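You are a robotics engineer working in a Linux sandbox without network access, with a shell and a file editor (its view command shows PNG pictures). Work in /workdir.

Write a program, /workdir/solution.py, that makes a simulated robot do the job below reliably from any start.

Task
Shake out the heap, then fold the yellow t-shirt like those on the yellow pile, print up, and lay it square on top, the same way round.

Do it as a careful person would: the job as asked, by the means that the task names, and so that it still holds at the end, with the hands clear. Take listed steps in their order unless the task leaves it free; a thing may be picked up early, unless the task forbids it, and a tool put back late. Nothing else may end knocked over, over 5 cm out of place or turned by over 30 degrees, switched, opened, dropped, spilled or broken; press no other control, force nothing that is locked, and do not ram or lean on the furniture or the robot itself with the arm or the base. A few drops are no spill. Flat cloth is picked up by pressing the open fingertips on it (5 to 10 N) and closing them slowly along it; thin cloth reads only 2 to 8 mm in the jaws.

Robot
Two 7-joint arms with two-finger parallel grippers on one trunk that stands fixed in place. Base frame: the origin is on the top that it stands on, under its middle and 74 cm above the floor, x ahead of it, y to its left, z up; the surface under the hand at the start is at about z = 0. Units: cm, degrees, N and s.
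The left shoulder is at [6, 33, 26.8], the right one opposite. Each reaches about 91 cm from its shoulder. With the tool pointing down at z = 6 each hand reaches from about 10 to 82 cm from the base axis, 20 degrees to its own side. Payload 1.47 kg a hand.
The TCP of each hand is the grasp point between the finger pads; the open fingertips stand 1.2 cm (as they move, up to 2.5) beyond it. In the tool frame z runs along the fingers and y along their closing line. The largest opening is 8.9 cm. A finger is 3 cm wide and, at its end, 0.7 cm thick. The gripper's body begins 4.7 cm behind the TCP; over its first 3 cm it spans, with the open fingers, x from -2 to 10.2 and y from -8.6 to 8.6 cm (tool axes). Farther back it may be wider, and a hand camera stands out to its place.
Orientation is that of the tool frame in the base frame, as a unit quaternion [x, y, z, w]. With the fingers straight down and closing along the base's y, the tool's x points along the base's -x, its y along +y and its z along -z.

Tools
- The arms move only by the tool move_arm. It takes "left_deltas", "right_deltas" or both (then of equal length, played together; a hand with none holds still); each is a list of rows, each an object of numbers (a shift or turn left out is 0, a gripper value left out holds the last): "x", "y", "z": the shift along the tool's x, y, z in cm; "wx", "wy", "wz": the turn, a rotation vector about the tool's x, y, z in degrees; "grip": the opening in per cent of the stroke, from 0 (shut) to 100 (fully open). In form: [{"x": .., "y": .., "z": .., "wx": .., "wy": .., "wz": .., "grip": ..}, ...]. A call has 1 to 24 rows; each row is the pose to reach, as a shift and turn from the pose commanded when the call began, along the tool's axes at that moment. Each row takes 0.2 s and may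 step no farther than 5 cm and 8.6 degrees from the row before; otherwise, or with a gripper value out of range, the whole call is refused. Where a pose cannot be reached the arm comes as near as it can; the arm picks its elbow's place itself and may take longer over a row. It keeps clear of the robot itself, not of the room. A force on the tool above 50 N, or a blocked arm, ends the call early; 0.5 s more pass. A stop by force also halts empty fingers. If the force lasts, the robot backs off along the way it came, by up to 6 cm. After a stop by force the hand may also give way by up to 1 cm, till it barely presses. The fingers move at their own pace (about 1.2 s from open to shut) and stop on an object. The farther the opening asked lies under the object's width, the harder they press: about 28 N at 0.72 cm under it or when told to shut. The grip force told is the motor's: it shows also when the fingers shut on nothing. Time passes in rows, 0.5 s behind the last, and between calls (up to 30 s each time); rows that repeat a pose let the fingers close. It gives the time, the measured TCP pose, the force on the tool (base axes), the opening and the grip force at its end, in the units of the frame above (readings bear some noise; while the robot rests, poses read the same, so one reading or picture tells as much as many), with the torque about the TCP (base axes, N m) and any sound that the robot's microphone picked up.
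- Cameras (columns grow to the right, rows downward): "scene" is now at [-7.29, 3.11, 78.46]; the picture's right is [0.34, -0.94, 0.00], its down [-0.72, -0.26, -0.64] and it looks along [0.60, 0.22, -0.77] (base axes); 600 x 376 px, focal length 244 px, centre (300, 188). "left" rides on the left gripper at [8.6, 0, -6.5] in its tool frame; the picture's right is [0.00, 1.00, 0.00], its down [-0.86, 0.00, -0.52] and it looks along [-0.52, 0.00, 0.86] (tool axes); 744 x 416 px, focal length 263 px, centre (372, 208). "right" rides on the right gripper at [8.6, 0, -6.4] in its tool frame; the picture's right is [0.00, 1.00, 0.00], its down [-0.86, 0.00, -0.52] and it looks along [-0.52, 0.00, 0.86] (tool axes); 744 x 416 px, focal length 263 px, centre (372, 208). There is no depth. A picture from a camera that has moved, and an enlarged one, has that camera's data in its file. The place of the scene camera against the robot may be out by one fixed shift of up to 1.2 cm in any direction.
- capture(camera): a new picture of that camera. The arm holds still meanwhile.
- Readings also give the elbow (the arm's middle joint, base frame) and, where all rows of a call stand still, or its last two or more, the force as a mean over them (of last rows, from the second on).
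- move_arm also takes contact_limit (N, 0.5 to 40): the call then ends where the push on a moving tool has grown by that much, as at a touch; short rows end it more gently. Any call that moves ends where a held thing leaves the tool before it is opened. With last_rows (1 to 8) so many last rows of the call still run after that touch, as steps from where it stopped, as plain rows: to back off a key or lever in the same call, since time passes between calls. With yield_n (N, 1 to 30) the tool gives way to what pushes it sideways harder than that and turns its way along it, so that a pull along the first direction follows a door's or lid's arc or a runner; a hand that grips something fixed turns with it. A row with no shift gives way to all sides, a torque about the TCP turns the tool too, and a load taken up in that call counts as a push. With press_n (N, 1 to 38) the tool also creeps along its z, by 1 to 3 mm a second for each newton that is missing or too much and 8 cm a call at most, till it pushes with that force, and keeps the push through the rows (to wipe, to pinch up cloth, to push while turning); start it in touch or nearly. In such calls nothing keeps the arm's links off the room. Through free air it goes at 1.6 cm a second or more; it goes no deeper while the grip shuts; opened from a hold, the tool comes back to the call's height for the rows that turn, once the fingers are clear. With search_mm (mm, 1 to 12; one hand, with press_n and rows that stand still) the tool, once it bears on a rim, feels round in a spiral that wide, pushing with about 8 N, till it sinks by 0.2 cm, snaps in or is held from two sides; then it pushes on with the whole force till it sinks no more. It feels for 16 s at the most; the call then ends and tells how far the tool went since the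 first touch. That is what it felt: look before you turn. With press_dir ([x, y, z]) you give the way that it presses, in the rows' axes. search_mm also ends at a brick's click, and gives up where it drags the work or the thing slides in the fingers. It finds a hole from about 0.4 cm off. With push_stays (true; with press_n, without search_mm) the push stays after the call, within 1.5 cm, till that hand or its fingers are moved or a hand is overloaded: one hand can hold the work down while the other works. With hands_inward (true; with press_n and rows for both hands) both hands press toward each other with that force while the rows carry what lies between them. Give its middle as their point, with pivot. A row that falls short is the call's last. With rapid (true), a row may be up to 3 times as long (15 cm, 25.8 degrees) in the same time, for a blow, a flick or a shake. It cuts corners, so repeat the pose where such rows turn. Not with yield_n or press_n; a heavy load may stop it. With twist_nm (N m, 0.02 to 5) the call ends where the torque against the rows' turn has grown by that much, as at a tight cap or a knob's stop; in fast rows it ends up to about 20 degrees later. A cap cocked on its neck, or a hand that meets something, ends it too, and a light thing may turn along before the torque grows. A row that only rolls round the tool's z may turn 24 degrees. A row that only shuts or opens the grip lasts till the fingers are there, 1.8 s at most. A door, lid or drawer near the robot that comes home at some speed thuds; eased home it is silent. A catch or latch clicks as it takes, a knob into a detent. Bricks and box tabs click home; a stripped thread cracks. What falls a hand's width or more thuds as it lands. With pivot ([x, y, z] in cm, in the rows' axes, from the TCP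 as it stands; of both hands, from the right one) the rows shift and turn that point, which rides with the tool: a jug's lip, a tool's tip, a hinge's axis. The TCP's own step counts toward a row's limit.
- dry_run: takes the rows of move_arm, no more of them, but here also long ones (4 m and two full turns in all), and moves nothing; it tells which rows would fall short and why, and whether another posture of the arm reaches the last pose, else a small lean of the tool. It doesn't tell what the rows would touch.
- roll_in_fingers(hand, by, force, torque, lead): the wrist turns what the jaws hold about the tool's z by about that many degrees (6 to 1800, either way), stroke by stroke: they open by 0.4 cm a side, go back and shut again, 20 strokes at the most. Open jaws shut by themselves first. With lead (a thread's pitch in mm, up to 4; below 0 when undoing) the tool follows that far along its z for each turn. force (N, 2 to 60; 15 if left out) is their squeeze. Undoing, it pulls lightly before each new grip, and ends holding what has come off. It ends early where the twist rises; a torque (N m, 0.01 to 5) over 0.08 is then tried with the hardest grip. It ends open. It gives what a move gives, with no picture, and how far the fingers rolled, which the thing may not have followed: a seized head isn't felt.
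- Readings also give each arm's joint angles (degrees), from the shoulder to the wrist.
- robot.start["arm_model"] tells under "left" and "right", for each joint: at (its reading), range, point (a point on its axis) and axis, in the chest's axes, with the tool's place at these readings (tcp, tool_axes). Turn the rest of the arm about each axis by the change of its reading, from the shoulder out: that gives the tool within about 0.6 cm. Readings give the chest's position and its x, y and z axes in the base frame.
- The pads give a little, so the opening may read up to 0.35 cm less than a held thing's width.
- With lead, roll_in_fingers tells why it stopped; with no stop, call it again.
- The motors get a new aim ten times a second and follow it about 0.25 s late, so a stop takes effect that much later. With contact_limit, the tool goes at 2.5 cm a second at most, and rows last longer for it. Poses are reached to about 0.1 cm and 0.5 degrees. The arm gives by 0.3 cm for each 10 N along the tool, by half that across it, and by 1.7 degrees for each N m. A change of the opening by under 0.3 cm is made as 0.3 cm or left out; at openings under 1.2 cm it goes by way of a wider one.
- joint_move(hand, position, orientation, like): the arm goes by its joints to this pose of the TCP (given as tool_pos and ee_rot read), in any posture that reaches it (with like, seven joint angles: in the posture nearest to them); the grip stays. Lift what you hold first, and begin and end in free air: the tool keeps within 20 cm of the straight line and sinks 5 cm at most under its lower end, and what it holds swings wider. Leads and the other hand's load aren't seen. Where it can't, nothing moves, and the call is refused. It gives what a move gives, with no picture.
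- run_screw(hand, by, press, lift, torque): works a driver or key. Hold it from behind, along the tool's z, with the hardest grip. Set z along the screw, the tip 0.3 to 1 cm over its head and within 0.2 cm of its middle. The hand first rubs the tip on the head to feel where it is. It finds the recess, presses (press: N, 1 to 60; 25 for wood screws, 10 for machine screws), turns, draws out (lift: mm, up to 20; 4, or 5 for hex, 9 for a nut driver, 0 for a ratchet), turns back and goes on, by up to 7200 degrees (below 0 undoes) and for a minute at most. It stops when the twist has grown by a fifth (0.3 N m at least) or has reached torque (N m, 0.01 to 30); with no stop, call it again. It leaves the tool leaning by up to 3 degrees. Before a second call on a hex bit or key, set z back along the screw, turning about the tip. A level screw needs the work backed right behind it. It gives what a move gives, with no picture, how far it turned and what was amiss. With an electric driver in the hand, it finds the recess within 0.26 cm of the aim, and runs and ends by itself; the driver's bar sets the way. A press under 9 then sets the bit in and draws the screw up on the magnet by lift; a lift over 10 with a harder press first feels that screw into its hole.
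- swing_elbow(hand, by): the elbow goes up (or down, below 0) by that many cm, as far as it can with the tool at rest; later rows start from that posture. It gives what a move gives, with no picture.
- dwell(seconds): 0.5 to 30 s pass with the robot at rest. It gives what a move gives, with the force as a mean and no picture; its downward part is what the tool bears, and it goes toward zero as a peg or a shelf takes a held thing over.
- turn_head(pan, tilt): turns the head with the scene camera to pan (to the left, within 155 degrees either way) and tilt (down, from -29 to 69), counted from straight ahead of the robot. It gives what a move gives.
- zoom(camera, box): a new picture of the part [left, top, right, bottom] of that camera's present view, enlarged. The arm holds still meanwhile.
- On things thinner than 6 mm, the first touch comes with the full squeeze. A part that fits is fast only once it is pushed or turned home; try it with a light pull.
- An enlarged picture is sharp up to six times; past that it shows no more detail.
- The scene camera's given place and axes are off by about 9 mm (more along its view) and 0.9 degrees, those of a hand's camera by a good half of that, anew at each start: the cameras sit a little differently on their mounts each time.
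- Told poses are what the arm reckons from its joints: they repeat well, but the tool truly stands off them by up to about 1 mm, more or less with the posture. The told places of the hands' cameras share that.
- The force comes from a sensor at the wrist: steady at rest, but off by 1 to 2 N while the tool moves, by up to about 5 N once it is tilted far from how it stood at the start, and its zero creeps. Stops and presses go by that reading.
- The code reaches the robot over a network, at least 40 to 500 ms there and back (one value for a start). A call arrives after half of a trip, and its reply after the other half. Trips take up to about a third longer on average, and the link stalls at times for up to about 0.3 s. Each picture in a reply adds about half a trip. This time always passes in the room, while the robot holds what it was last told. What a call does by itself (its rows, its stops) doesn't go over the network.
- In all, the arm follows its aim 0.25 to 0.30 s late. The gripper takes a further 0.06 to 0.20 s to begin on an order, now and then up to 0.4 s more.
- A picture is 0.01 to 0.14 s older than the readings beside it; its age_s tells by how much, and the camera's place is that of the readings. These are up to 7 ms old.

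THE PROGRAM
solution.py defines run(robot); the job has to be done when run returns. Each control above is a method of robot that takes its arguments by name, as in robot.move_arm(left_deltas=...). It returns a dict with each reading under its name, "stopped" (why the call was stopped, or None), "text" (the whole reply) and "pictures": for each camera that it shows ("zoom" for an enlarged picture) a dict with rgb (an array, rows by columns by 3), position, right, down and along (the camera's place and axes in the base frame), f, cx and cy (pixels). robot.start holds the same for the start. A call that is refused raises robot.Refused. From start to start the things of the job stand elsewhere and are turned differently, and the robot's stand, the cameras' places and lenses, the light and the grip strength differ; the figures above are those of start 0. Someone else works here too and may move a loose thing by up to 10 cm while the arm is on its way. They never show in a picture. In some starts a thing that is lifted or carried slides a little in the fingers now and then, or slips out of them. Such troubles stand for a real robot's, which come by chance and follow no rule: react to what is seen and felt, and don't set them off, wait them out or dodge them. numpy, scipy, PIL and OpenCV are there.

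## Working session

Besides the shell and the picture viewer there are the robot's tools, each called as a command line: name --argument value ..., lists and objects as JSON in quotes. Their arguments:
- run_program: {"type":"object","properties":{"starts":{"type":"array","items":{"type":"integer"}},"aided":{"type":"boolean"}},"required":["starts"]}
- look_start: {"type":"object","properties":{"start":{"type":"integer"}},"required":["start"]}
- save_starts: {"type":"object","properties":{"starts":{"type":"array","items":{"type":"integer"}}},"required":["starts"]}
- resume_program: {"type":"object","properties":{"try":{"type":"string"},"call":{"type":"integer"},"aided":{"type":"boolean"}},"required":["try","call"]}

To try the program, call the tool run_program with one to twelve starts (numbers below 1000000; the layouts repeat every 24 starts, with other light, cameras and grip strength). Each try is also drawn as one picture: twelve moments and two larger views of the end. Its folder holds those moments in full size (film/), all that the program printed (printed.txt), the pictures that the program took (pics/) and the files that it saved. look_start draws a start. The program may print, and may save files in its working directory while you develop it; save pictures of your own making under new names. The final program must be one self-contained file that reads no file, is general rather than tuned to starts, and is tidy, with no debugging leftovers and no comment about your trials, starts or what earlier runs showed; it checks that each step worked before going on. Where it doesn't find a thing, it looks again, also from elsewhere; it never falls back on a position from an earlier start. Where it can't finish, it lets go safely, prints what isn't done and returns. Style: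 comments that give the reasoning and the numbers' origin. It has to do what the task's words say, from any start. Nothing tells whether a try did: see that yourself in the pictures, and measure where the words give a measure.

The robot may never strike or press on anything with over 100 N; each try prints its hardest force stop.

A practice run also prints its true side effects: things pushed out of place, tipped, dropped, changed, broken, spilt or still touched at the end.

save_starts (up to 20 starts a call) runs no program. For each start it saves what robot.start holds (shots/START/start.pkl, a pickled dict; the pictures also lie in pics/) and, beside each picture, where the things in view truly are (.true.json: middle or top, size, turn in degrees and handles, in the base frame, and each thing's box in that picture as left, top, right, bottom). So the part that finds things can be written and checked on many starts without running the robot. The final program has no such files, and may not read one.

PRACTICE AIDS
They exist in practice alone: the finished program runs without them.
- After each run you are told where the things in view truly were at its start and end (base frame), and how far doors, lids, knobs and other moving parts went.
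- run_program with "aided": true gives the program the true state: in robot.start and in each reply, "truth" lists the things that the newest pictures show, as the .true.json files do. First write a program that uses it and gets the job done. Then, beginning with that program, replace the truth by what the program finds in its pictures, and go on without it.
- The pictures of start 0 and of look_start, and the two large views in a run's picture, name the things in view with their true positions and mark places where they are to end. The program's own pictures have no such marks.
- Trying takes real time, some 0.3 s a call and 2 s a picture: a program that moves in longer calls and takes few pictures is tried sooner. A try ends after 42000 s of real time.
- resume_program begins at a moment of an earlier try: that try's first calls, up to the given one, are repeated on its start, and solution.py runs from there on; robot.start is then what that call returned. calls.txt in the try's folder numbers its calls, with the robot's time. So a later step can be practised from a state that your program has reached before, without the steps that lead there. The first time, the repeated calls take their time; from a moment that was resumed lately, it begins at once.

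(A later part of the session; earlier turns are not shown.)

```bash
cd /workdir; cat src/c_arm.py
```

```text
# -------------------------------------------------------------------- motion

ENOUGH = 3.0    # more clearance than this earns nothing: the room is known to about 2 cm
TOO_TIGHT = -0.6  # the balls stand out of the real arm by about this much
TIP = 2.6       # height of the TCP when nearly shut fingertips touch the table
HOVER = 12.0    # from here a hand camera sees 9 cm all round the coming grip
AJAR = 45       # per cent: 4 cm between the fingertips
STROKE = 0.089  # cm of opening for each per cent

Ways = namedtuple("Ways", "paths joints rooms costs")
Plan = namedtuple("Plan", "worth room paths")


def merit(clearance):
    return np.minimum(clearance, ENOUGH) + 4 * np.minimum(clearance - 1, 0)


def need(clearance):
    if clearance < TOO_TIGHT:
        raise Trouble("there is no room for the arms there")


def standing(joints):
    return Ways(np.zeros((1, 1, 6)), joints[None, None], vec(99), vec(0))


def foreseen(room, hand, paths, joints, load=()):
    """What paths would bring that set out from these joints. An arm that stands too tight
    already may still move, so long as that gets no worse."""
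    joints = joints_along(hand, paths, joints)
    rooms = room.clearance(hand, paths, joints, load)
    lengths = norm(np.diff(paths[..., :3], axis=1)).sum(1)
    return Ways(paths, joints, rooms[:, 1:].min(-1) - np.minimum(rooms[:, 0], 0), lengths / 40)


def best_together(choices):
    """Picks one way for each hand, out of hand -> Ways, so that the arms also keep apart."""
    left, right = (Ways(*(field[np.argsort(ways.costs - merit(ways.rooms))[:20]] for field in ways))
                   for ways in (choices[LEFT], choices[RIGHT]))
    rooms, gaps = np.minimum.outer(left.rooms, right.rooms), gaps_between(left.joints, right.joints)
    worths = merit(np.minimum(rooms, gaps)) - np.add.outer(left.costs, right.costs) + 0.1 * np.minimum(gaps - 10, 0)
    i, j = np.unravel_index(np.argmax(worths), worths.shape)
    # The robot guards its arms against each other, so a near miss there does no harm.
    return Plan(worths[i, j], min(rooms[i, j], max(gaps[i, j], gaps[i, j] / 4)), {LEFT: left.paths[i], RIGHT: right.paths[j]})


def ways_to_work(room, hand, points, closing, slack, roll=0.0, holding=None):
    """The ways to pinch at the first point and carry on through the others, with the jaws
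    closing along the given headings or up to slack degrees off them. The tool may tip
    about the closing line, which keeps both fingertips on the table; roll is a further lean.
    holding is the pose and the joints of a hand that has its grip already."""
    points = np.asarray(points, float)
    yaws = np.broadcast_to(closing, len(points)) + 90.0
    yaws = yaws - 180 * np.round(np.mean(yaws - bearing(hand, points)) / 180)
    kinds = np.array(list(product((-180, 0, 180), np.arange(-slack, slack + 1, 15), (0, -10, 10, -20, 20))), float)
    yaws = yaws + kinds[:, :1] + kinds[:, 1:2]
    winding = abs(yaws - bearing(hand, points)).max(1)
    kinds, yaws = (a[winding <= max(180, winding.min())] for a in (kinds, yaws))
    paths = np.concatenate([np.broadcast_to(points, yaws.shape + (3,)), yaws[..., None],
                            kinds[:, 2, None, None] * along(yaws) + roll], -1)
    paths[:, 1:] = within_reach(hand, paths[:, 1:])
    costs = abs(kinds[:, 1]) / 50 + (kinds[:, 2] / 14) ** 2
    start, joints = raised(paths[:, :1], HOVER - TIP), None
    if holding:
        start[:], joints = holding
        paths[:, :1] = start
        costs = costs + abs(paths[:, 1, 3] - start[:, 0, 3]) / 60
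    fine = np.concatenate([start, subdivide(paths, 3), raised(paths[:, -1:], HOVER - TIP)], 1)
    joints = joints_along(hand, fine, joints)
    return Ways(paths, joints, room.clearance(hand, fine, joints).min(-1), costs)


def plan_pair(room, works):
    """Shares two works (arguments of ways_to_work) out to the hands."""
    return max((best_together({hand: ways_to_work(room, hand, *work) for hand, work in zip(order, works)})
                for order in (HANDS, HANDS[::-1])), key=lambda plan: plan.worth)


def paths_between(hand, start, goal):
    """Paths through free air: straight or round the shoulder, level or over a rise."""
    t = np.linspace(0, 1, 17)[:, None]
    swell = np.minimum(1, 4 * np.minimum(t, 1 - t))[:, 0]
    straight = start + t * (goal - start)
    ends, centre = np.array([start, goal]), SHOULDER[hand][:2]
    angles = np.interp(t[:, 0], (0, 1), bearing(hand, ends))
    radii = np.interp(t[:, 0], (0, 1), norm(ends[:, :2] - centre))
    paths = []
    rounds = [(None, 0), (0, 0), (15, -15), (17, -12), (19, -8), (20, 0), (22, 0), (24, 0), (28, 0), (36, 0)]
    for (radius, lean), level in product(rounds, (None, min(start[2], goal[2]), 22, 32, 42, 50)):
        path = straight.copy()
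        if radius is not None:
            path[:, :2] = centre + along(angles) * (radii + swell * (radius - radii) * (radius > 0))[:, None]
            path[:, 4:] += along(angles) * (lean * swell)[:, None]
        if level is not None:
            path[:, 2] += swell * (max(level, min(start[2], goal[2])) - path[:, 2])
        paths.append(path)
    paths = np.array(paths)
    paths[:, 1:-1] = within_reach(hand, paths[:, 1:-1])
    return paths


def paths_round(hand, start, goal):
    """Paths that draw in, swing round the shoulder with the hand flat to it, and go out again.
    So hand and load fit between the arm's own base and the mast, which are 25 cm apart."""
    ends, centre = np.array([start, goal]), SHOULDER[hand][:2]
    angles = bearing(hand, ends)
    polar = np.c_[angles, norm(ends[:, :2] - centre), ends[:, 2], ends[:, 3] - angles, ends[:, 4:]]
    stops = []
    for radius, level, side, early in product((16.5, 19, 22), (0, 32, 44), (90, -90), (0.05, 0.3)):
        swing = polar + np.outer((early, -early), polar[1] - polar[0])
        swing[:, 1:4] = radius, max(level, ends[:, 2].min()), side
        stops.append([polar[0], swing[0], swing.mean(0), swing[1], polar[1]])
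    angle, radius, z, yaw, *lean = np.moveaxis(subdivide(np.array(stops), 4), -1, 0)
    paths = np.dstack([centre + along(angle) * radius[..., None], z, angle + yaw, *lean])
    paths[:, 1:-1] = within_reach(hand, paths[:, 1:-1])
    return paths


def joint_way(room, hand, start, goal, other, load=()):
    """A way from some joints to a pose, past the other arm, in legs over each of which the joints
    turn evenly. Gives its room and its stops. The stock ways keep the elbow up; where they are
    tight, their stops are moved at random, round by round, and the best are kept."""
    other = balls_of(OTHER[hand], other)

    def judge(stops):
        joints = subdivide(np.insert(stops, 0, start, 1), 5)
        tcp, across = tcp_of(hand, joints), links(hand, joints)[1][..., 6, :, 0]
        apart = (cdist(balls_of(hand, joints).reshape(-1, 3), other) - RADII).min(1).reshape(tcp.shape[:2] + (-1,)) - RADII
        rooms = np.minimum(room.clearance(hand, tcp, joints, load), apart.min(-1))
        rooms = rooms[:, 1:] - np.minimum(rooms[:, :1], 0)
        # joint_move lets the tool stray by 20 cm from the straight line and sink by 5 cm.
        lowest = np.minimum(tcp[:, :-1:5, 2], tcp[:, 5::5, 2]).repeat(5, 1)
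        lowest = np.maximum(lowest, min(tcp[0, 0, 2], goal[2]))
        rooms = np.min([rooms, 17 - norm(tcp - subdivide(tcp[:, ::5], 5))[:, 1:], 2 * (3.5 + tcp[:, 1:, 2] - lowest)], 0)
        turning = abs(np.diff(joints[:, ::5], axis=1)).max(2)
        costs = turning.sum(1) / 200 + (turning > 0).sum(1) / 3 + len(load) * abs(across[..., 2]).max(1) ** 2
        return rooms.min(1), merit(rooms.min(1)) + merit(rooms).mean(1) - costs

    here, last = poses_of(hand, start), elbow_up(hand, goal)
    postures = elbow_up(hand, np.r_[paths_between(hand, here, goal), paths_round(hand, here, goal)][:, [4, 5, 8, 11, 12, 16]])
    stops = np.concatenate([postures[:1, [5] * 4], *(postures[:, k] for k in ([2, 5, 5, 5], [1, 3, 5, 5], [0, 2, 4, 5]))])
    rooms, worths = judge(stops)
    if rooms[worths.argmax()] < min(ENOUGH, room.clearance(hand, goal, last, load) - 0.3):
        random = np.random.default_rng(0)
        for spread in np.geomspace(9, 1.5, 24):
            best = stops[np.argsort(-worths)[:8]]
            moved = np.repeat(best, 15, 0)
            moved[:, :3] += spread * random.normal(size=(len(moved), 3, 7)) * (random.random((len(moved), 3, 1)) < 0.5)
            stops = np.r_[best, moved]
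            rooms, worths = judge(stops)
    stops = stops[worths.argmax()]
    return rooms[worths.argmax()], stops[norm(np.diff(stops, axis=0, prepend=np.inf)) > 0]


class Arms:
    """Moves the arms and keeps the newest readings."""

    def __init__(self, robot, room):
        self.robot, self.room, self.last = robot, room, robot.start

    def call(self, control, **arguments):
        try:
            reply = getattr(self.robot, control)(**arguments)
        except self.robot.Refused as refusal:
            raise Trouble(f"{control} was refused: {refusal}") from None
        if "left_tool_pos" in reply:
            self.last = reply
        return reply

    def reading(self, hand, name):
        return np.array(self.last[f"{hand}_{name}"], float)

    def axes(self, hand):
        return Rotation.from_quat(self.reading(hand, "ee_rot")).as_matrix()

    def pose(self, hand):
        return pose_of(hand, self.reading(hand, "tool_pos"), self.axes(hand), self.joints(hand)[6])

    def joints(self, hand):
        return self.reading(hand, "joint angles") * JOINT_SENSE[hand]

    def holds(self, hand):
        """Empty jaws read 0; two layers of this cloth read 0.2 cm and more."""
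        return 0.1 < self.reading(hand, "gripper_width") < 2.2

    def play(self, tracks, grips=None, **options):
        """Runs hand -> poses, one a row. grips: hand -> an opening, or one for each row."""
        count = len(next(iter(tracks.values())))
        for first in range(0, count, 24):
            arguments, fast = dict(options), False
            for hand, track in tracks.items():
                part, axes = track[first:first + 24], self.axes(hand)
                turns = Rotation.from_matrix(axes.T @ tool_axes(part))
                rows = np.c_[(part[:, :3] - self.reading(hand, "tool_pos")) @ axes, turns.as_rotvec(degrees=True)]
                steps = np.diff(rows, axis=0, prepend=0)
                fast = fast or norm(steps[:, :3]).max() > 4.7 or norm(steps[:, 3:]).max() > 8.2
                rows = [dict(zip(("x", "y", "z", "wx", "wy", "wz"), row.tolist())) for row in rows]
                if grips and hand in grips:
                    for row, grip in zip(rows, np.broadcast_to(np.array(grips[hand], float), count)[first:]):
                        if not np.isnan(grip):
                            row["grip"] = float(grip)
                arguments[hand + "_deltas"] = rows
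            if fast:
                arguments["rapid"] = True
            self.check_stop(self.call("move_arm", **arguments))

    def check_stop(self, reply):
        """Any stop but for a slip means that something stands nearer than it was seen."""
        if reply["stopped"]:
            if "left the tool" not in reply["stopped"]:
                self.room.doubt = min(self.room.doubt + 1, 3)
            raise Trouble(f"a move was stopped: {reply['stopped']}")

    def paced(self, paths, step, turn=None):
        """Rows along hand -> path, evenly spaced by at most step cm and turn degrees."""
        turn = turn or (7.5 if step < 4.7 else 22.0)
        fine, effort = {}, 1e-6
        for hand, path in paths.items():
            fine[hand] = subdivide(np.vstack([self.pose(hand), path]), 6)
            turns = Rotation.from_matrix(tool_axes(fine[hand]))
            effort = np.max(np.broadcast_arrays(effort, norm(np.diff(fine[hand][:, :3], axis=0)) / step,
                                                np.degrees((turns[:-1].inv() * turns[1:]).magnitude()) / turn), 0)
        spent = np.r_[0, np.cumsum(effort)]
        marks = np.linspace(0, spent[-1], int(np.ceil(spent[-1])) + 1)[1:]
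        return {hand: np.stack([np.interp(marks, spent, c) for c in path.T], -1) for hand, path in fine.items()}

    def foresee(self, hand, paths, load=()):
        return foreseen(self.room, hand, paths, self.joints(hand), load)

    def follow(self, paths, step=4.5, turn=None, grips=None, exact=2.0):
        tracks = self.paced(paths, step, turn)
        for hand, track in tracks.items():
            path = subdivide(np.vstack([self.pose(hand), track]), 2)[None]
            if self.foresee(hand, path).rooms[0] < TOO_TIGHT:
                self.raise_elbow(hand, 1)
                need(self.foresee(hand, path).rooms[0] + 0.5)
        self.play(tracks, grips)
        for hand, track in tracks.items():
            if norm(self.pose(hand)[:3] - track[-1, :3]) > exact:
                raise Trouble(f"the {hand} arm fell short")

    def sidestep(self, paths):
        """The paths, shifted all alike by up to 6 cm if that makes room."""
        shifts = np.array([np.r_[x, y, np.zeros(4)] for x, y in product((0, -2, 2, -4, 4, -6, 6), repeat=2)])
        tries = {hand: within_reach(hand, path + shifts[:, None]) for hand, path in paths.items()}
        rooms = [self.foresee(hand, subdivide(np.insert(ways, 0, self.pose(hand), 1), 3)).rooms for hand, ways in tries.items()]
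        best = np.argmax(merit(np.min(rooms, 0) + 1) - norm(shifts) / 3)
        return {hand: ways[best] for hand, ways in tries.items()}

    def raise_elbow(self, hand, slack):
        lack = links(hand, elbow_up(hand, self.pose(hand)))[0][3, 2] - self.reading(hand, "elbow")[2]
        if lack > slack:
            self.check_stop(self.call("swing_elbow", hand=hand, by=float(lack)))

    def as_they_stand(self):
        return {hand: standing(self.joints(hand)) for hand in HANDS}

    def row_plan(self, goals, load):
        """Rows for all hands at once. They serve only where no elbow wanders sideways."""
        choices = self.as_they_stand()
        for hand, goal in goals.items():
            ways, posture = self.foresee(hand, paths_between(hand, self.pose(hand), goal), load), elbow_up(hand, goal)
            wander = norm(links(hand, ways.joints[:, -1])[0][:, 3] - links(hand, posture)[0][3])
            wound = abs(ways.joints[:, -1] - posture).max(-1)
            choices[hand] = ways._replace(rooms=np.where((wander < 10) & (wound < 50), ways.rooms, -9))
        return best_together(choices)

    def joint_plan(self, goals, load):
        """Joint moves for one hand after the other: their room, and their (hand, joints) stops."""
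        plans = []
        for order in permutations(goals):
            now, rooms, moves = {hand: self.joints(hand) for hand in HANDS}, [], []
            for hand in order:
                clear, stops = joint_way(self.room, hand, now[hand], goals[hand], now[OTHER[hand]], load)
                now[hand] = stops[-1]
                rooms.append(clear)
                moves += [(hand, stop) for stop in stops]
            plans.append((min(rooms), moves))
            if min(rooms) >= ENOUGH:
                break
        return max(plans, key=lambda plan: plan[0])

    def joint_move(self, hand, joints):
        """Where the robot finds no way by its joints, the tool takes the same way in rows."""
        path = poses_of(hand, np.linspace(self.joints(hand), joints, 7)[1:])
        try:
            reply = self.call("joint_move", hand=hand, position=path[-1, :3].tolist(),
                              orientation=Rotation.from_matrix(tool_axes(path[-1])).as_quat().tolist(),
                              like=(joints * JOINT_SENSE[hand]).tolist())
        except Trouble:
            self.follow({hand: path}, 4.0, 12.0)
            self.raise_elbow(hand, 6)
        else:
            self.check_stop(reply)

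    def travel(self, goals, load=()):
        """Takes one hand or both through free air to their goals, ending with the elbows up, as
        all plans count on that: in rows, or by the joints where that leaves more room."""
        rows = self.row_plan(goals, load)
        clear, moves = self.joint_plan(goals, load) if rows.room < ENOUGH else (-99, [])
        need(max(rows.room, clear))
        if rows.room >= max(min(clear - 0.5, ENOUGH), TOO_TIGHT):
            # Fast rows cut corners, so they need room, and they would swing a load.
            step, turn = (4.0, 12.0) if load else (float(np.clip(3 * rows.room, 4.5, 10)), 20.0)
            self.follow({hand: rows.paths[hand][1:] for hand in goals}, step, turn)
        else:
            for move in moves:
                self.joint_move(*move)

    def rest_pose(self, hand):
        """Ahead of its shoulder and high, the arm hides nothing of the table's middle."""
        spots = np.array([pose(hand, SHOULDER[hand][:2] + 23 * along(-SIDE[hand] * a), 32) for a in (0, 10, 20, 30)])
        return spots[np.argmax(np.minimum(self.room.clearance_at(hand, spots), ENOUGH + 1))]

    def park(self, hands=HANDS):
        goals = {hand: self.rest_pose(hand) for hand in hands}
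        goals = {hand: goal for hand, goal in goals.items() if norm(goal[:3] - self.pose(hand)[:3]) > 1}
        if goals:
            self.travel(goals)

    def pinch(self, grips, opening, floor, draws):
        """Sets the open fingertips on the cloth at hand -> pose, presses with 7 N and shuts them.
        Meanwhile each hand slides by its draw, which can keep one finger in its place."""
        self.follow({h: [np.r_[p[:2], floor + TIP + z, p[3:]] for z in (3.5, 0.7)] for h, p in grips.items()},
                    2.5, grips=dict.fromkeys(grips, opening))
        for _ in range(3):
            self.call("move_arm", press_n=7, **{hand + "_deltas": [{}] * 3 for hand in grips})
            if all(self.reading(hand, "force")[2] > 3 for hand in grips):
                break
        rows = {}
        for hand in grips:
            x, y, z = (np.r_[draws[hand], 0] @ self.axes(hand)).tolist()
            rows[hand + "_deltas"] = [{"x": x * t, "y": y * t, "z": z * t, "grip": opening * (1.0 - shut)}
                                      for t, shut in ((0.15, 0.25), (0.4, 0.5), (0.65, 0.75), (0.9, 1), (1, 1), (1, 1))]
        self.call("move_arm", press_n=7, **rows)

    def check_hold(self, hands):
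        for hand in hands:
            if not self.holds(hand):
                raise Trouble(f"the {hand} hand holds no cloth")

    def let_go(self, hands, opening=AJAR):
        """Opens where the hands are, then draws those that are low straight up out of the cloth."""
        rise = np.outer(vec(0.1, 0.2, 0.3, 0.5, 2.0, 5.0, 9.0), vec(0, 0, 1, 0, 0, 0))
        self.play({h: self.pose(h) + rise * (self.pose(h)[2] < 20) for h in hands}, dict.fromkeys(hands, opening))
```

```bash
cd /workdir; cat src/b_see.py src/b_see2.py
```

```text
# -------------------------------------------------------------------- vision

def project(picture, points):
    d = np.asarray(points, float) - picture["position"]
    depth = np.maximum(d @ picture["along"], 1e-3)
    return np.stack([picture["cx"] + picture["f"] * (d @ picture["right"]) / depth,
                     picture["cy"] + picture["f"] * (d @ picture["down"]) / depth], -1)


def unproject(picture, pixels, z):
    pixels = np.asarray(pixels, float)
    ray = picture["along"] + ((pixels[..., :1] - picture["cx"]) * picture["right"]
                              + (pixels[..., 1:] - picture["cy"]) * picture["down"]) / picture["f"]
    return picture["position"] + ray * (z - picture["position"][2]) / np.minimum(ray[..., 2:], -1e-3)


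def log_colour(picture, blur=0.8):
    """Logarithms of red, green and blue: their differences depend little on light and shade."""
    return np.moveaxis(np.log(cv2.GaussianBlur(picture["rgb"].astype(np.float32), (0, 0), blur) + 4), -1, 0)


def sample(picture, layer, points, outside=np.nan):
    """Values of a per-pixel layer where the picture shows a grid of points."""
    pixels = (project(picture, points) - 0.5).astype(np.float32)
    return cv2.remap(layer.astype(np.float32), pixels[..., 0], pixels[..., 1], cv2.INTER_LINEAR,
                     borderValue=outside)


TABLE_SIZE = (80, 120)  # measured in plan views of the top


def find_room(pictures):
    """Fits the table's rectangle. Walls and floor are both warmer in colour than the grey top,
    so red over blue steps up across each of its edges, by 0.06 at the least."""
    ticks = np.arange(-110.0, 110.5)
    grid = np.stack(np.meshgrid(ticks, ticks, [0.0], indexing="ij"), -1)[:, :, 0]
    slopes = []
    for picture in pictures:
        red, _, blue = log_colour(picture, 1.0)
        warmth = cv2.GaussianBlur(sample(picture, red - blue, grid), (5, 5), 1.0)
        slope = np.nan_to_num(np.stack(np.gradient(warmth), -1))
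        # Capped, so that the length of an edge counts and not its contrast.
        slopes.append(slope / np.maximum(norm(slope), 0.02)[..., None])
    slope = np.sum(slopes, 0).astype(np.float32)
    middle = len(ticks) // 2

    def fit(angle):
        turn = cv2.getRotationMatrix2D((middle, middle), -angle, 1)
        turned = cv2.warpAffine(slope, turn, slope.shape[:2]) @ np.array([along(angle), along(angle + 90)]).T
        steps = turned * (abs(turned) > 0.9 * norm(turned)[..., None])
        score = 0
        for k in (0, 1):
            # Sum along each side, for every place of the rectangle's low corner.
            sums = np.cumsum(steps[..., k], 1 - k)
            (a, b), size = np.ogrid[middle - 45:middle, middle - 95:middle - 30], TABLE_SIZE
            sides = sums[a + size[0], b + size[1]] - sums[a + size[0], b] - sums[a, b + size[1]] + sums[a, b]
            score = score + sides
        i, j = np.unravel_index(np.argmax(score), score.shape)
        return score[i, j], angle, vec(i - 45, j - 95)

    _, angle, _ = max((fit(a) for a in np.arange(-66, 24, 3.0)), key=lambda f: f[0])
    _, angle, low = max((fit(a) for a in angle + np.arange(-2, 2.1, 0.5)), key=lambda f: f[0])
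    return Room(angle, low, low + TABLE_SIZE)


def yellow_mask(picture):
    """Green squared over red times blue is e^0.55 on the shirts and about e^0.06 on the table."""
    red, green, blue = log_colour(picture)
    mask = (2 * green - red - blue > 0.3) & (red - green > -0.6) & (green > np.log(22))
    return cv2.morphologyEx(mask.astype(np.uint8), cv2.MORPH_OPEN, np.ones((3, 3), np.uint8))


def other_things(picture, room):
    """Table points covered by something strongly coloured that is not yellow."""
    red, green, blue = log_colour(picture, 1.5)
    grid = at_height(lattice(np.arange(-60, 90, 2), np.arange(-90, 70, 2)), 1.5)
    tint = sample(picture, np.where(green > np.log(18), red + blue - 2 * green, 0), grid, 0)
    return grid[ndimage.binary_opening((tint > 0.3) & (room.inside(grid) > 2), np.ones((2, 2)))][:, :2]


def resample(outline, step):
    closed = np.r_[outline, outline[:1]]
    run = np.r_[0, np.cumsum(norm(np.diff(closed, axis=0)))]
    return np.stack([np.interp(np.arange(0, run[-1], step), run, c) for c in closed.T], -1)


NUDGES = np.array(list(product((0, -1, 1), repeat=3))) * (1, 1, 3)


def laid_out(places, points):
    """Local points in each of many frames, given as (x, y, angle)."""
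    return places[:, None, :2] + points @ np.stack([along(places[:, 2] - 90), along(places[:, 2])], 1)


def best_place(misfit, places):
    """Improves guesses of (x, y, angle) in ever smaller steps; gives the best with its misfit."""
    for step in (1.5, 1.5, 1, 1, 0.5, 0.5, 0.25, 0.25, 0.12):
        tries = places[:, None] + step * NUDGES
        places = tries[np.arange(len(tries)), misfit(tries.reshape(-1, 3)).reshape(len(tries), -1).argmin(1)]
    misfits = misfit(places)
    return misfits.min(), places[misfits.argmin()]


class Shape:
    """An area in plan view."""

    CELL, STEP, MARGIN = 0.25, 0.3, 20.0

    def __init__(self, corners):
        self.outline = resample(corners, self.STEP)
        self.low = self.outline.min(0) - self.MARGIN
        self.mask = np.zeros(((np.ptp(self.outline, axis=0) + 2 * self.MARGIN) / self.CELL).astype(int), np.uint8)
        cv2.fillPoly(self.mask, [np.round((self.outline - self.low)[:, ::-1] / self.CELL * 16).astype(np.int32)], 1, shift=4)
        self.points = self.low + np.argwhere(self.mask) * self.CELL
        self.area, self.centre = len(self.points) * self.CELL ** 2, self.points.mean(0)
        inner, outer = (cv2.distanceTransform(m, cv2.DIST_L2, 5) for m in (self.mask, 1 - self.mask))
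        self.distance = (outer - inner) * self.CELL

    def outside(self, points):
        """How far points lie outside the rim (negative: inside)."""
        cells = np.moveaxis((np.asarray(points) - self.low) / self.CELL, -1, 0)
        return ndimage.map_coordinates(self.distance, cells.reshape(2, -1), order=1, mode="nearest").reshape(cells.shape[1:])

    def covers(self, points):
        return (self.outside(points) < 0).astype(float)

    def inward(self, points, radius=3.0):
        """The way into the cloth from rim points, and the share of a disc round them that is
        cloth: a half on a straight edge, a quarter at a square corner."""
        disc = lattice(*[np.linspace(-radius, radius, 16)] * 2).reshape(-1, 2)
        disc = disc[norm(disc) < radius]
        inside = self.covers(np.asarray(points)[..., None, :] + disc)
        return unit(inside @ disc), inside.mean(-1)

    def tips(self):
        """The rim's outward corners, the sharpest first."""
        share = ndimage.gaussian_filter1d(self.inward(self.outline)[1], 1.0, mode="wrap")
        found = np.flatnonzero((share <= ndimage.minimum_filter1d(share, 21, mode="wrap")) & (share < 0.41))
        return self.outline[found[np.argsort(share[found])]]

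    def farthest(self, measure):
        """The rim point with the greatest measure; a corner counts up to 3 cm more than an edge."""
        return self.outline[np.argmax(measure(self.outline) - 12 * self.inward(self.outline)[1])]

    def ends(self):
        first = self.farthest(lambda p: norm(p[:, None] - p[::5]).max(1))
        return first, self.farthest(lambda p: norm(p - first))

    def settle(self, frames, points):
        """From the best of some guesses, the frame that puts its local points on the rim."""
        places = np.array([(*frame.origin, frame.angle) for frame in frames])
        _, place = best_place(lambda tries: np.minimum(abs(self.outside(laid_out(tries, points))), 2).mean(-1), places)
        return Frame(place[:2], place[2])

    def rim_from(self, frame, start, way):
        """The last cloth on the way out from a point, all in a frame."""
        ray = start + np.arange(0, 30, 0.1)[:, None] * way
        return ray[np.flatnonzero(np.r_[True, self.outside(frame.world(ray[1:])) < 0])[-1]]

    def box(self):
        """The tightest rectangle: middle, sides, heading of the first side, share that is cloth."""
        middle, sides, angle = cv2.minAreaRect(self.outline.astype(np.float32))
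        return vec(*middle), vec(*sides), angle, self.area / max(np.prod(sides), 1)


class Patch(Shape):
    """A yellow area of a picture, taken to lie at a given height."""

    def __init__(self, picture, contour, z):
        super().__init__(unproject(picture, contour + 0.5, z)[:, :2])
        self.picture, self.z = picture, z
        height, width = picture["rgb"].shape[:2]
        self.cut = bool((contour < 2).any() or (contour > (width - 3, height - 3)).any())

    def printed(self):
        """The points that show the green print: red is below green there, well above on yellow."""
        red, green, _ = log_colour(self.picture)
        points = self.points[ndimage.binary_erosion(self.mask, iterations=4)[self.mask > 0]]
        hue = sample(self.picture, red - green, at_height(points, self.z)[:, None, :][::2], 9)[:, 0]
        return points[::2][hue < np.median(hue) - 0.28]


def patches(picture, room, z):
    """The yellow areas on the table, the largest first."""
    found = []
    for contour in cv2.findContours(yellow_mask(picture), cv2.RETR_EXTERNAL, cv2.CHAIN_APPROX_NONE)[0]:
        points = unproject(picture, contour[:, 0] + 0.5, z)[:, :2]
        if len(points) > 30 and np.mean(room.inside(points) > -3) > 0.7 and np.ptp(points, axis=0).max() < 120:
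            if cv2.contourArea(points.astype(np.float32)) > 25:
                found.append(Patch(picture, contour[:, 0], z))
    return sorted(found, key=lambda patch: -patch.area)


def realign(patch, picture, point, near=9.0):
    """How far the cloth round a point lies from where the patch has it, as a hand camera sees
    it from near, and the share of that view which then agrees."""
    slack, cell = 6.5, Patch.CELL
    ticks = np.arange(-near, near + 0.01, cell)
    layer = 2.0 * yellow_mask(picture) - 1
    layer[int(picture["cy"] + 0.15 * picture["f"]):] = 0  # the fingers stand below this row
    seen = sample(picture, layer, at_height(point + lattice(ticks, ticks), patch.z), 0)
    ticks = np.arange(-near - slack, near + slack + 0.01, cell)
    expected = (2 * patch.covers(point + lattice(ticks, ticks)) - 1).astype(np.float32)
    match = cv2.matchTemplate(expected, seen, cv2.TM_CCORR) / max(abs(seen).sum(), 1)
    shifts = lattice(*[np.linspace(slack, -slack, len(match))] * 2)
    best = np.unravel_index(np.argmax(match - (norm(shifts) / near) ** 2 / 8), match.shape)
    return shifts[best], (1 + match[best]) / 2


FULL_PRINT = 60  # points of Patch.printed; the whole print gives about 130


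class Packet(Frame):
    """A folded shirt: its middle, its heading toward the collar, its width and length."""

    def __init__(self, patch):
        middle, sides, angle, self.fill = patch.box()
        green = patch.printed()
        if patch.cut or len(green) < FULL_PRINT:
            raise Trouble("no whole folded shirt with a print is in view")
        # The print lies nearer to the fold than to the collar.
        quarter = int(np.round((heading(middle - green.mean(0)) - angle) / 90))
        super().__init__(middle, wrap(angle + 90 * quarter))
        self.length, self.width = sides[quarter % 2], sides[1 - quarter % 2]
        self.patch = patch


# The open shirt, measured in plan views, in cm from the middle of its hem.
HEM_CORNER, ARMPIT, CUFF, SLEEVE_TIP = vec(15.3, 0), vec(15.6, 26.4), vec(19.2, 25.3), vec(24.2, 33)
SHOULDER_END, COLLAR, LENGTH, PRINT_MIDDLE = vec(14, 39.7), vec(6.6, 42.7), 43.7, vec(0, 29)
HALF_PATTERN = np.array([HEM_CORNER, ARMPIT, CUFF, SLEEVE_TIP, SHOULDER_END, COLLAR, (5.2, LENGTH), (2.5, 42.2)])
PATTERN = Shape(np.r_[HALF_PATTERN, HALF_PATTERN[::-1] * (-1, 1)])


class Shirt(Frame):
    """The pattern laid on a patch, open or doubled over along one straight edge of the patch,
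    as a shirt lies after it was put down from two hands. The frame is that of the collar's side.
    misfit is the mean distance between the two rims."""

    def __init__(self, patch):
        self.patch, self.green = patch, patch.printed()
        hull = cv2.approxPolyDP(cv2.convexHull(patch.outline.astype(np.float32)), 1.2, True)[:, 0].astype(float)
        edges = sorted(zip(hull, np.roll(hull, 1, 0)), key=lambda edge: -norm(edge[0] - edge[1]))[:2]
        fits = [self.fit(*edge, lost) for edge in edges for lost in (0, 3)] + [self.fit(*edges[0], 6)]
        self.misfit, (x, y, angle), self.crease = min(fits, key=lambda fit: fit[0])
        super().__init__(vec(x, y) - PATTERN.centre[1] * along(angle), angle)
        if self.crease.local(self.world((0, LENGTH)))[1] < 0:
            super().__init__(self.crease.world(self.crease.local(self.origin) * (1, -1)), wrap(2 * self.crease.angle - 180 - angle))

    def fit(self, a, b, lost):
        """lost is the width of cloth, on each side of the crease, that is rolled up in it."""
        patch = self.patch
        crease = Frame(a, heading(b - a) + 90)
        crease = Frame(a, crease.angle + 180 * (crease.local(patch.centre)[1] < 0))
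        rim = patch.outline[::6]
        rim = rim[crease.local(rim)[:, 1] > 1.5]
        crease = Frame(crease.world((0, -lost)), crease.angle)
        rims = np.array([rim, crease.world(crease.local(rim) * (1, -1))])
        pattern = np.r_[PATTERN.outline[::7], [PRINT_MIDDLE]] - PATTERN.centre

        def misfit(places):
            axes = np.stack([along(places[:, 2] - 90), along(places[:, 2])], 1)
            laid = crease.local(laid_out(places, pattern))
            laid[..., 1] = np.maximum(abs(laid[..., 1]), lost)
            laid = crease.world(laid)
            over = np.clip(patch.outside(laid), 0, 5).mean(-1) + lost / 10
            if len(self.green) > 20:
                over += 0.2 * np.clip(norm(laid[:, -1] - np.median(self.green, 0)) - 3.5, 0, 6)
            local = (rims[:, None] - places[:, None, :2]) @ axes.transpose(0, 2, 1) + PATTERN.centre
            return over + np.minimum(abs(PATTERN.outside(local).min(0)), 5).mean(-1)

        # The shirt's middle lies near the patch, or up to half its depth nearer to the crease.
        x, y = crease.local(patch.centre)
        middles = crease.world(lattice(x + np.arange(-9, 9.1, 3), np.arange(-1, y + 4, 3)).reshape(-1, 2))
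        places = np.array([(*middle, angle) for middle in middles for angle in range(0, 360, 10)])
        return *best_place(misfit, places[np.argsort(misfit(places))[:12]]), crease

    def placed(self, points):
        """Where points of the pattern lie, those beyond the crease doubled back."""
        laid = self.crease.local(self.world(points))
        laid[..., 1] = abs(laid[..., 1])
        return self.crease.world(laid)

    def lies_free(self, point):
        """Whether no other part lies on or under a point of the pattern."""
        mirrored = self.crease.world(self.crease.local(self.world(point)) * (1, -1))
        return PATTERN.outside(self.local(mirrored)) > 2.5

    def top_grips(self):
        """A point of the rim on each side of the collar, as far out on the sleeve as lies free,
        and how far they are apart on the open shirt; None if a side has no such point."""
        rim, grips, span = self.patch.outline, [], 0.0
        corners = self.patch.inward(rim)[1]
        for k in (1, -1):
            edge = np.linspace(SLEEVE_TIP, SHOULDER_END, 4) * (k, 1)
            depths = self.crease.local(self.world(np.r_[edge, [CUFF * (k, 1)]]))[:, 1]
            if depths.min() < 4 and depths.max() > -4:
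                # The crease runs out through this sleeve, so the shirt ends there in a point.
                way = self.crease.axes[0] * np.sign((self.placed(edge[1]) - self.patch.centre) @ self.crease.axes[0])
                grip = rim[np.argmax(rim @ way - 12 * corners - norm(rim - self.placed(edge[0])) / 3)]
                point = edge[np.argmin(norm(self.placed(edge) - grip))]
            else:
                point = next((p for p in edge if self.lies_free(p)), None)
                if point is None:
                    return None
                grip = rim[np.argmin(norm(rim - self.placed(point)) + 20 * corners * (abs(point[0]) == SLEEVE_TIP[0]))]
            if norm(grip - self.placed(point)) > 8:
                return None
            grips.append(grip)
            span += abs(point[0])
        return grips, span

    def free_corner(self, point):
        """Where a corner of the pattern can be pinched with no other part on or under it, or None."""
        place = self.crease.local(self.world(point))
        rim = self.patch.outline[norm(self.patch.outline - self.placed(point)) < 5]
        if len(rim) and (abs(place[1]) < 5 or self.lies_free(point)):
            shares = self.patch.inward(rim)[1]
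            if shares.min() < 0.42:
                return rim[np.argmin(shares + norm(rim - self.placed(point)) / 60)]
        return None


# The hem and 12 cm of each side, which is short of where a sleeve may lie.
LOWER_BODY = np.r_[np.c_[np.linspace(-1, 1, 21) * HEM_CORNER[0], np.zeros(21)],
                   lattice(vec(-1, 1) * HEM_CORNER[0], np.arange(1.5, 12.1, 1.5)).reshape(-1, 2)]


def find_hem(patch):
    """The shirt's frame, if its hem lies straight between two square corners; otherwise None."""
    found = []
    for tip, k in product(patch.tips(), (1, -1)):
        angle = heading(patch.inward(tip, 7.0)[0]) - 45 * k
        frame = patch.settle([Frame(tip - k * HEM_CORNER[0] * along(angle - 90), angle)], LOWER_BODY)
        rim = frame.local(patch.outline)
        gaps = np.r_[patch.outside(frame.world(LOWER_BODY)), PATTERN.outside(rim[rim[:, 1] < 11])]
        if frame.local(patch.centre)[1] > 14 and patch.area > 900:
            found.append((abs(gaps).max(), frame))
    misfit, frame = min(found, key=lambda fit: fit[0], default=(9, None))
    return frame if misfit < 2.8 else None


def crease_x(y):
    """Where the sides are folded: to the pile's width, less the roll of the fold. The hem end,
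    which comes to lie underneath, is a little narrower so that it does not show."""
    return np.interp(y, (0, LENGTH), (8.1, 9.1))


def outline_after(sides):
    """The rim of the shirt with these sides folded in, without the sleeve of an open side."""
    x, y = PATTERN.outline[::5].T
    folded = np.isin(np.sign(x), sides)
    limit = np.where(folded, crease_x(y), 99)
    return np.c_[np.clip(x, -limit, limit), y][folded | (abs(x) < 11) | (y < 20)]


class FaceUp(Frame):
    """The shirt lying print up, with none, one or both of its sides folded under.
    open_sides are those still to be folded; flaw says why it cannot be folded, if so."""

    def __init__(self, patch):
        self.patch, green, fits = patch, patch.printed(), []
        middle = np.median(green, 0) if len(green) else patch.centre
        guesses = np.array([(*middle, angle) for angle in range(0, 360, 6)])
        for sides in ((), (1,), (-1,), (1, -1)):
            points = outline_after(sides) - PRINT_MIDDLE

            def misfit(places):
                return np.minimum(abs(patch.outside(laid_out(places, points))), 2).mean(-1)

            fits.append(best_place(misfit, guesses[np.argsort(misfit(guesses))[:3]]))
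        self.misfit, (x, y, angle) = min(fits, key=lambda fit: fit[0])
        super().__init__(vec(x, y) - PRINT_MIDDLE[1] * along(angle), wrap(angle))
        x, y = self.local(patch.outline).T
        self.open_sides = [k for k in (1, -1) if (k * x).max() > 10.8]
        self.neck = y[abs(x) < 8].max(initial=0)
        strip = outline_after((1, -1))
        gaps, ends = patch.outside(self.world(strip)), abs(strip[:, 0]) < 7
        self.flaw = None
        if len(green) < FULL_PRINT or norm(self.local(middle) - PRINT_MIDDLE) > 3:
            self.flaw = "its print does not show in its place"
        elif self.misfit > 0.85 or abs(gaps[ends]).max() > 2.8:
            self.flaw = "it does not lie straight"
        elif gaps[abs(strip[:, 1] - 20) < 18].max() > 1.8:
            self.flaw = "a side is folded too far"
        self.gaps = gaps
```

```bash
cd /workdir; cat src/a_geo.py
```

```text
from collections import namedtuple
from itertools import permutations, product

import cv2
import numpy as np
from scipy import ndimage
from scipy.spatial.distance import cdist
from scipy.spatial.transform import Rotation

LEFT, RIGHT = "left", "right"
HANDS = (LEFT, RIGHT)
OTHER = {LEFT: RIGHT, RIGHT: LEFT}
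SIDE = {LEFT: 1, RIGHT: -1}
SHOULDER = {LEFT: np.array([6.0, 33.0, 26.8]), RIGHT: np.array([6.0, -33.0, 26.8])}
UP = np.array([0.0, 0.0, 1.0])


class Trouble(Exception):
    """A step did not work; the text says what was seen or felt."""


# ------------------------------------------------------------------ geometry

def vec(*values):
    return np.array(values, float)


def norm(v):
    return np.linalg.norm(v, axis=-1)


def unit(v):
    v = np.asarray(v, float)
    return v / np.maximum(norm(v), 1e-9)[..., None]


def wrap(angle, half=180.0):
    return (angle + half) % (2 * half) - half


def heading(v):
    return np.degrees(np.arctan2(v[..., 1], v[..., 0]))


def along(angle):
    return np.stack([np.cos(np.radians(angle)), np.sin(np.radians(angle))], -1)


def lattice(first, second):
    return np.stack(np.meshgrid(first, second, indexing="ij"), -1).astype(float)


def at_height(points, z):
    points = np.asarray(points, float)[..., :2]
    return np.concatenate([points, np.broadcast_to(z, points.shape[:-1])[..., None]], -1)


def subdivide(path, parts):
    """Cuts each leg of a path (its last axis but one) into equal parts."""
    t = np.arange(parts)[:, None] / parts
    legs = path[..., :-1, None, :] * (1 - t) + path[..., 1:, None, :] * t
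    return np.concatenate([legs.reshape(path.shape[:-2] + (-1, path.shape[-1])), path[..., -1:, :]], -2)


class Frame:
    """A place on the table. Local points are (across, ahead), with an optional height."""

    def __init__(self, origin, angle):
        self.origin, self.angle = np.asarray(origin, float), angle
        self.axes = np.array([along(angle - 90), along(angle)])

    def world(self, points):
        points = np.array(points, float)
        points[..., :2] = self.origin + points[..., :2] @ self.axes
        return points

    def local(self, points):
        return (np.asarray(points)[..., :2] - self.origin) @ self.axes.T


def bearing(hand, point):
    """The heading from the shoulder. It runs on through the inner side and past the back,
    as the arm goes there between the mast and its own base, away from the walls."""
    inward = -60 * SIDE[hand]
    return inward + wrap(heading(np.asarray(point)[..., :2] - SHOULDER[hand][:2]) - inward)


# A pose is [x, y, z, yaw, lean_x, lean_y]: yaw is the heading of the tool's x (the
# camera's side), lean is the way and the angle by which the fingers leave the vertical.
# Yaw is kept within 180 degrees of the hand's bearing from its shoulder, so that a
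# straight blend of two poses never winds the last joint through its stop.

def pose(hand, xy, z, yaw=None, lean=(0.0, 0.0)):
    out = bearing(hand, xy)
    return np.r_[xy[:2], z, out if yaw is None else out + wrap(yaw - out), lean]


def raised(poses, dz):
    return poses + vec(0, 0, dz, 0, 0, 0)


def shifted(poses, shift):
    return poses + np.r_[shift, 0, 0, 0, 0]


def tool_axes(poses):
    poses = np.asarray(poses)
    tilt = np.stack([poses[..., 5], -poses[..., 4], 0 * poses[..., 4]], -1).reshape(-1, 3)
    c, s = along(poses[..., 3]).reshape(-1, 2).T
    upright = np.array([[c, s, 0 * c], [s, -c, 0 * c], [0 * c, 0 * c, 0 * c - 1]]).transpose(2, 0, 1)
    return (Rotation.from_rotvec(tilt, degrees=True).as_matrix() @ upright).reshape(poses.shape[:-1] + (3, 3))


def pose_of(hand, position, axes, last_joint):
    lean = unit(axes[..., :2, 2]) * np.degrees(np.arccos(np.clip(-axes[..., 2:, 2], -1, 1)))
    x = Rotation.from_rotvec(at_height(lean[..., ::-1] * (-1, 1), 0.0), degrees=True).apply(axes[..., 0].copy())
    about = bearing(hand, position) - last_joint
    return np.concatenate([position, (about + wrap(heading(x) - about))[..., None], lean], -1)


# From arm_model, with the arm straight up: the step to each joint from the one before. The joints
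# turn about z and y by turns, and the left arm's readings count the z turns the other way.
JOINT_STEPS = np.array([(0, 0, 0), (0, 0, 0), (0, 0, 0), (5.25, 0, 29.3), (-7.75, 0, 0), (0, 0, 34.3), (-7.6, 0, 0)])
JOINT_RANGE = np.array([(-175, -116, -175, -3, -175, -95, -175), (175, 118, 175, 181, 175, 178, 175)])
JOINT_SENSE = {LEFT: vec(-1, 1, -1, 1, -1, 1, -1), RIGHT: np.ones(7)}
HAND_LENGTH, WRIST_STEP, WRIST_REACH = 24.6, 7.6, (13.5, 64.0)
# Arm and hand as balls: link, middle in that link's axes, radius. The arm's were laid over its
# pictures; the hand's follow its description, with the jaws half open and the camera at -x.
BALLS = np.array([
    (1, 0, 7, 0, 6), (1, 0, 6, 12, 4.5), (2, 3, 6, 22, 5), (3, 0, 0, 0, 5.5), (3, 0, -6.5, 0, 5.5),
    (3, -7.75, -8.5, 7, 5), (3, -7.75, 0, 8, 5.3), (3, -7.75, 0, 18, 5.2), (4, 0, -8, 27.5, 3.8),
    (4, 0, -6.5, 34.3, 4.6), (5, 0, 0, 0, 4.8), (6, 0, 0, -4.5, 4.5), (6, 0, 0, 6, 5),
    (6, 0, 2, 14.6, 4), (6, 0, -2, 14.6, 4), (6, 0, 4.2, 19.1, 2.4), (6, 0, -4.2, 19.1, 2.4), (6, 0, 2, 25.4, 1.5),
    (6, 0, -2, 25.4, 1.5), (6, -8.6, 0, 17.6, 2.4), (6, -5.5, 0, 12.6, 2.2), (6, 5.5, 0, 11.6, 2.6)])
LINK, RADII = BALLS[:, 0].astype(int), BALLS[:, 4]


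def links(hand, joints):
    """The places and axes of the seven links."""
    place, axes = SHOULDER[hand], np.eye(3)
    places, frames = [], []
    for k, step in enumerate(JOINT_STEPS):
        c, s = np.moveaxis(along(joints[..., k]), -1, 0)
        a, b = (2, 0) if k % 2 else (0, 1)
        turn = np.zeros(c.shape + (3, 3)) + np.eye(3)
        turn[..., a, a], turn[..., a, b], turn[..., b, a], turn[..., b, b] = c, -s, s, c
        place, axes = place + axes @ step, axes @ turn
        places.append(np.broadcast_to(place, c.shape + (3,)))
        frames.append(axes)
    return np.stack(places, -2), np.stack(frames, -3)


def tcp_of(hand, joints):
    places, frames = links(hand, joints)
    return places[..., 6, :] + HAND_LENGTH * frames[..., 6, :, 2]


def poses_of(hand, joints):
    axes = links(hand, joints)[1][..., 6, :, :] * (-1, -1, 1)
    return pose_of(hand, tcp_of(hand, joints), axes, joints[..., 6])


def approach(hand, joints, poses, times, moving=np.ones(7)):
    """Steps the joints toward the poses by the least motion, which is how the robot does it."""
    goal = tool_axes(poses) * (-1, -1, 1)
    for _ in range(times):
        places, frames = links(hand, joints)
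        pivots = np.where(np.arange(7)[:, None] % 2, frames[..., 1], frames[..., 2])
        tcp = places[..., 6, :] + HAND_LENGTH * pivots[..., 6, :]
        rates = np.concatenate([np.cross(pivots, tcp[..., None, :] - places) / 100, pivots], -1) * moving[:, None]
        miss = np.concatenate([(poses[..., :3] - tcp) / 100, np.cross(frames[..., 6, :, :], goal, axis=-2).sum(-1) / 2], -1)
        step = rates @ np.linalg.solve(np.swapaxes(rates, -1, -2) @ rates + 1e-4 * np.eye(6), miss[..., None])
        step = np.degrees(step[..., 0])
        joints = joints + step / np.maximum(abs(step).max(-1, keepdims=True) / 35, 1)
    return joints


def elbow_up(hand, poses):
    """The joints that give these poses with the elbow as high as the first joint's stop allows."""
    out = bearing(hand, poses)
    guess = np.stack(np.broadcast_arrays(out, 0, 0, 110, 0, 70, out - poses[..., 3]), -1)
    joints = approach(hand, guess, poses, 6, vec(1, 1, 0, 1, 1, 1, 1))
    excess = joints[..., :1] - np.clip(joints[..., :1], -156, 156)
    if excess.any():
        joints = approach(hand, joints + excess * vec(-1, 0, 1, 0, 0, 0, 0), poses, 3, vec(0, 1, 1, 1, 1, 1, 1))
    return joints


def joints_along(hand, paths, joints=None):
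    """The joints at each pose of the paths, setting out from given ones or with the elbow up."""
    joints = elbow_up(hand, paths[..., 0, :]) if joints is None else np.broadcast_to(joints, paths.shape[:-2] + (7,))
    found = []
    for poses in np.moveaxis(paths, -2, 0):
        joints = approach(hand, joints, poses, 2)
        found.append(joints)
    return np.stack(found, -2)


def balls_of(hand, joints):
    places, frames = links(hand, joints)
    return places[..., LINK, :] + np.einsum("...bij,bj->...bi", frames[..., LINK, :, :], BALLS[:, 1:4])


def within_reach(hand, poses):
    """Leans the tool from or toward the shoulder as little as brings the wrist into reach."""
    leans = np.array(sorted(range(-20, 51, 5), key=abs), float)
    tries = np.repeat(poses[..., None, :], len(leans), -2)
    tries[..., 4:] += along(bearing(hand, poses))[..., None, :] * leans[:, None]
    lean = np.radians(norm(tries[..., 4:]))[..., None]
    fingers = np.concatenate([unit(tries[..., 4:]) * np.sin(lean), -np.cos(lean)], -1)
    flange = tries[..., :3] - HAND_LENGTH * fingers
    side = at_height(along(bearing(hand, flange) + 90), 0.0)
    span = norm(flange - WRIST_STEP * unit(np.cross(fingers, side)) - SHOULDER[hand])
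    # A wrist right over the shoulder would spin the first joint, so 10 cm are kept from there.
    margin = np.min([span - WRIST_REACH[0], WRIST_REACH[1] - span, norm(flange[..., :2] - SHOULDER[hand][:2]) - 10], 0)
    first = np.argmax(np.minimum(margin, 3), -1)
    return np.take_along_axis(tries, first[..., None, None], -2)[..., 0, :]


def gaps_between(left_joints, right_joints):
    """The least gap between the arms, for each pairing of a left path with a right one."""
    a = np.moveaxis(balls_of(LEFT, left_joints), 1, 0).astype(np.float32)
    b = np.moveaxis(balls_of(RIGHT, right_joints), 1, 0).astype(np.float32)
    a, b = a.reshape(len(a), -1, 3), b.reshape(len(b), -1, 3)
    squares = (a * a).sum(-1)[:, :, None] + (b * b).sum(-1)[:, None] - 2 * a @ b.transpose(0, 2, 1)
    nearest = np.sqrt(np.maximum(squares.min(0), 0)).reshape(len(left_joints), len(RADII), len(right_joints), -1)
    return (nearest - RADII[:, None, None] - RADII).min((1, 3))


def post_gap(points, centre, radius, top):
    aside, above = norm(points[..., :2] - centre[:2]) - radius, points[..., 2] - top
    return np.hypot(np.maximum(aside, 0), np.maximum(above, 0)) + np.minimum(np.maximum(aside, above), 0)


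class Room:
    """The table top as a rectangle: u runs to the long wall, v along it to the open end."""

    # Triangulated in the pictures: the walls stand 1 cm behind the top, and the window sill
    # juts 5 cm over it, 15 to 19 cm up, along the last 31 cm before the open end.
    WALL_GAP, SILL_DEPTH, SILL_LENGTH, SILL_Z = 1.0, 5.0, 31.0, (15.0, 19.0)

    def __init__(self, angle, low, high):
        self.angle, self.low, self.high = angle, vec(*low), vec(*high)
        self.doubt = 1.0  # how much nearer than measured the walls may be
        self.axes = np.array([along(angle), along(angle + 90)])

    def inside(self, points):
        """How far points are from the nearest edge of the top (negative: beyond it)."""
        uv = np.asarray(points)[..., :2] @ self.axes.T
        return np.minimum(uv - self.low, self.high - uv).min(-1)

    def free(self, points):
        """How far table points are from an edge and from the feet of the robot."""
        feet = [norm(points[..., :2] - SHOULDER[h][:2]) - 6.5 for h in HANDS]
        return np.min(feet + [norm(points[..., :2] - vec(2, 0)) - 6, self.inside(points)], 0)

    def gaps(self, points):
        """How far points are from the walls and the sill."""
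        u, v = np.moveaxis(points[..., :2] @ self.axes.T, -1, 0)
        z = points[..., 2]
        sill = norm(np.maximum(np.stack([self.high[0] - self.SILL_DEPTH - u, self.high[1] - self.SILL_LENGTH - v,
                                         np.maximum(self.SILL_Z[0] - z, z - self.SILL_Z[1])], -1), 0))
        return np.min([self.high[0] + self.WALL_GAP - u, v - self.low[1] + self.WALL_GAP, sill + self.WALL_GAP], 0) - self.doubt

    def clearance(self, hand, poses, joints, load=()):
        """The least room that hand and arm have, the ends of reach and of the joints included.
        A load is a set of balls (across the jaws, depth under the TCP, radius)."""
        balls, (places, frames) = balls_of(hand, joints), links(hand, joints)
        tcp = places[..., 6, :] + HAND_LENGTH * frames[..., 6, :, 2]
        radii = RADII
        for across, depth, radius in load:
            ball = tcp + across * frames[..., 6, :, 0] - depth * UP
            balls, radii = np.concatenate([balls, ball[..., None, :]], -2), np.r_[radii, radius]
        own = np.where(np.r_[LINK == 6, np.ones(len(load))], post_gap(balls, SHOULDER[hand], 6, 33), 99)
        robot = np.min([own, post_gap(balls, SHOULDER[OTHER[hand]], 8, 36),
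                        post_gap(balls, vec(0, 0), 2.5, 90), post_gap(balls, vec(3, 0), 4.5, 10)], 0) - radii
        stops = np.minimum(joints - JOINT_RANGE[0], JOINT_RANGE[1] - joints).min(-1)
        # With the wrist straight two joints line up, and the arm may wind itself round them.
        guarded = np.min([robot[..., :len(RADII)].min(-1), WRIST_REACH[1] - norm(places[..., 5, :] - SHOULDER[hand]),
                          8 - 4 * norm(tcp - poses[..., :3]), stops / 3 - 1, joints[..., 5] / 3 - 1], 0)
        # The robot itself keeps within these bounds, so a near miss counts for less than at a wall.
        return np.min([(self.gaps(balls) - radii).min(-1), robot[..., len(RADII):].min(-1, initial=99),
                       np.maximum(guarded, guarded / 4)], 0)

    def clearance_at(self, hand, poses):
        return self.clearance(hand, poses, elbow_up(hand, poses))
```

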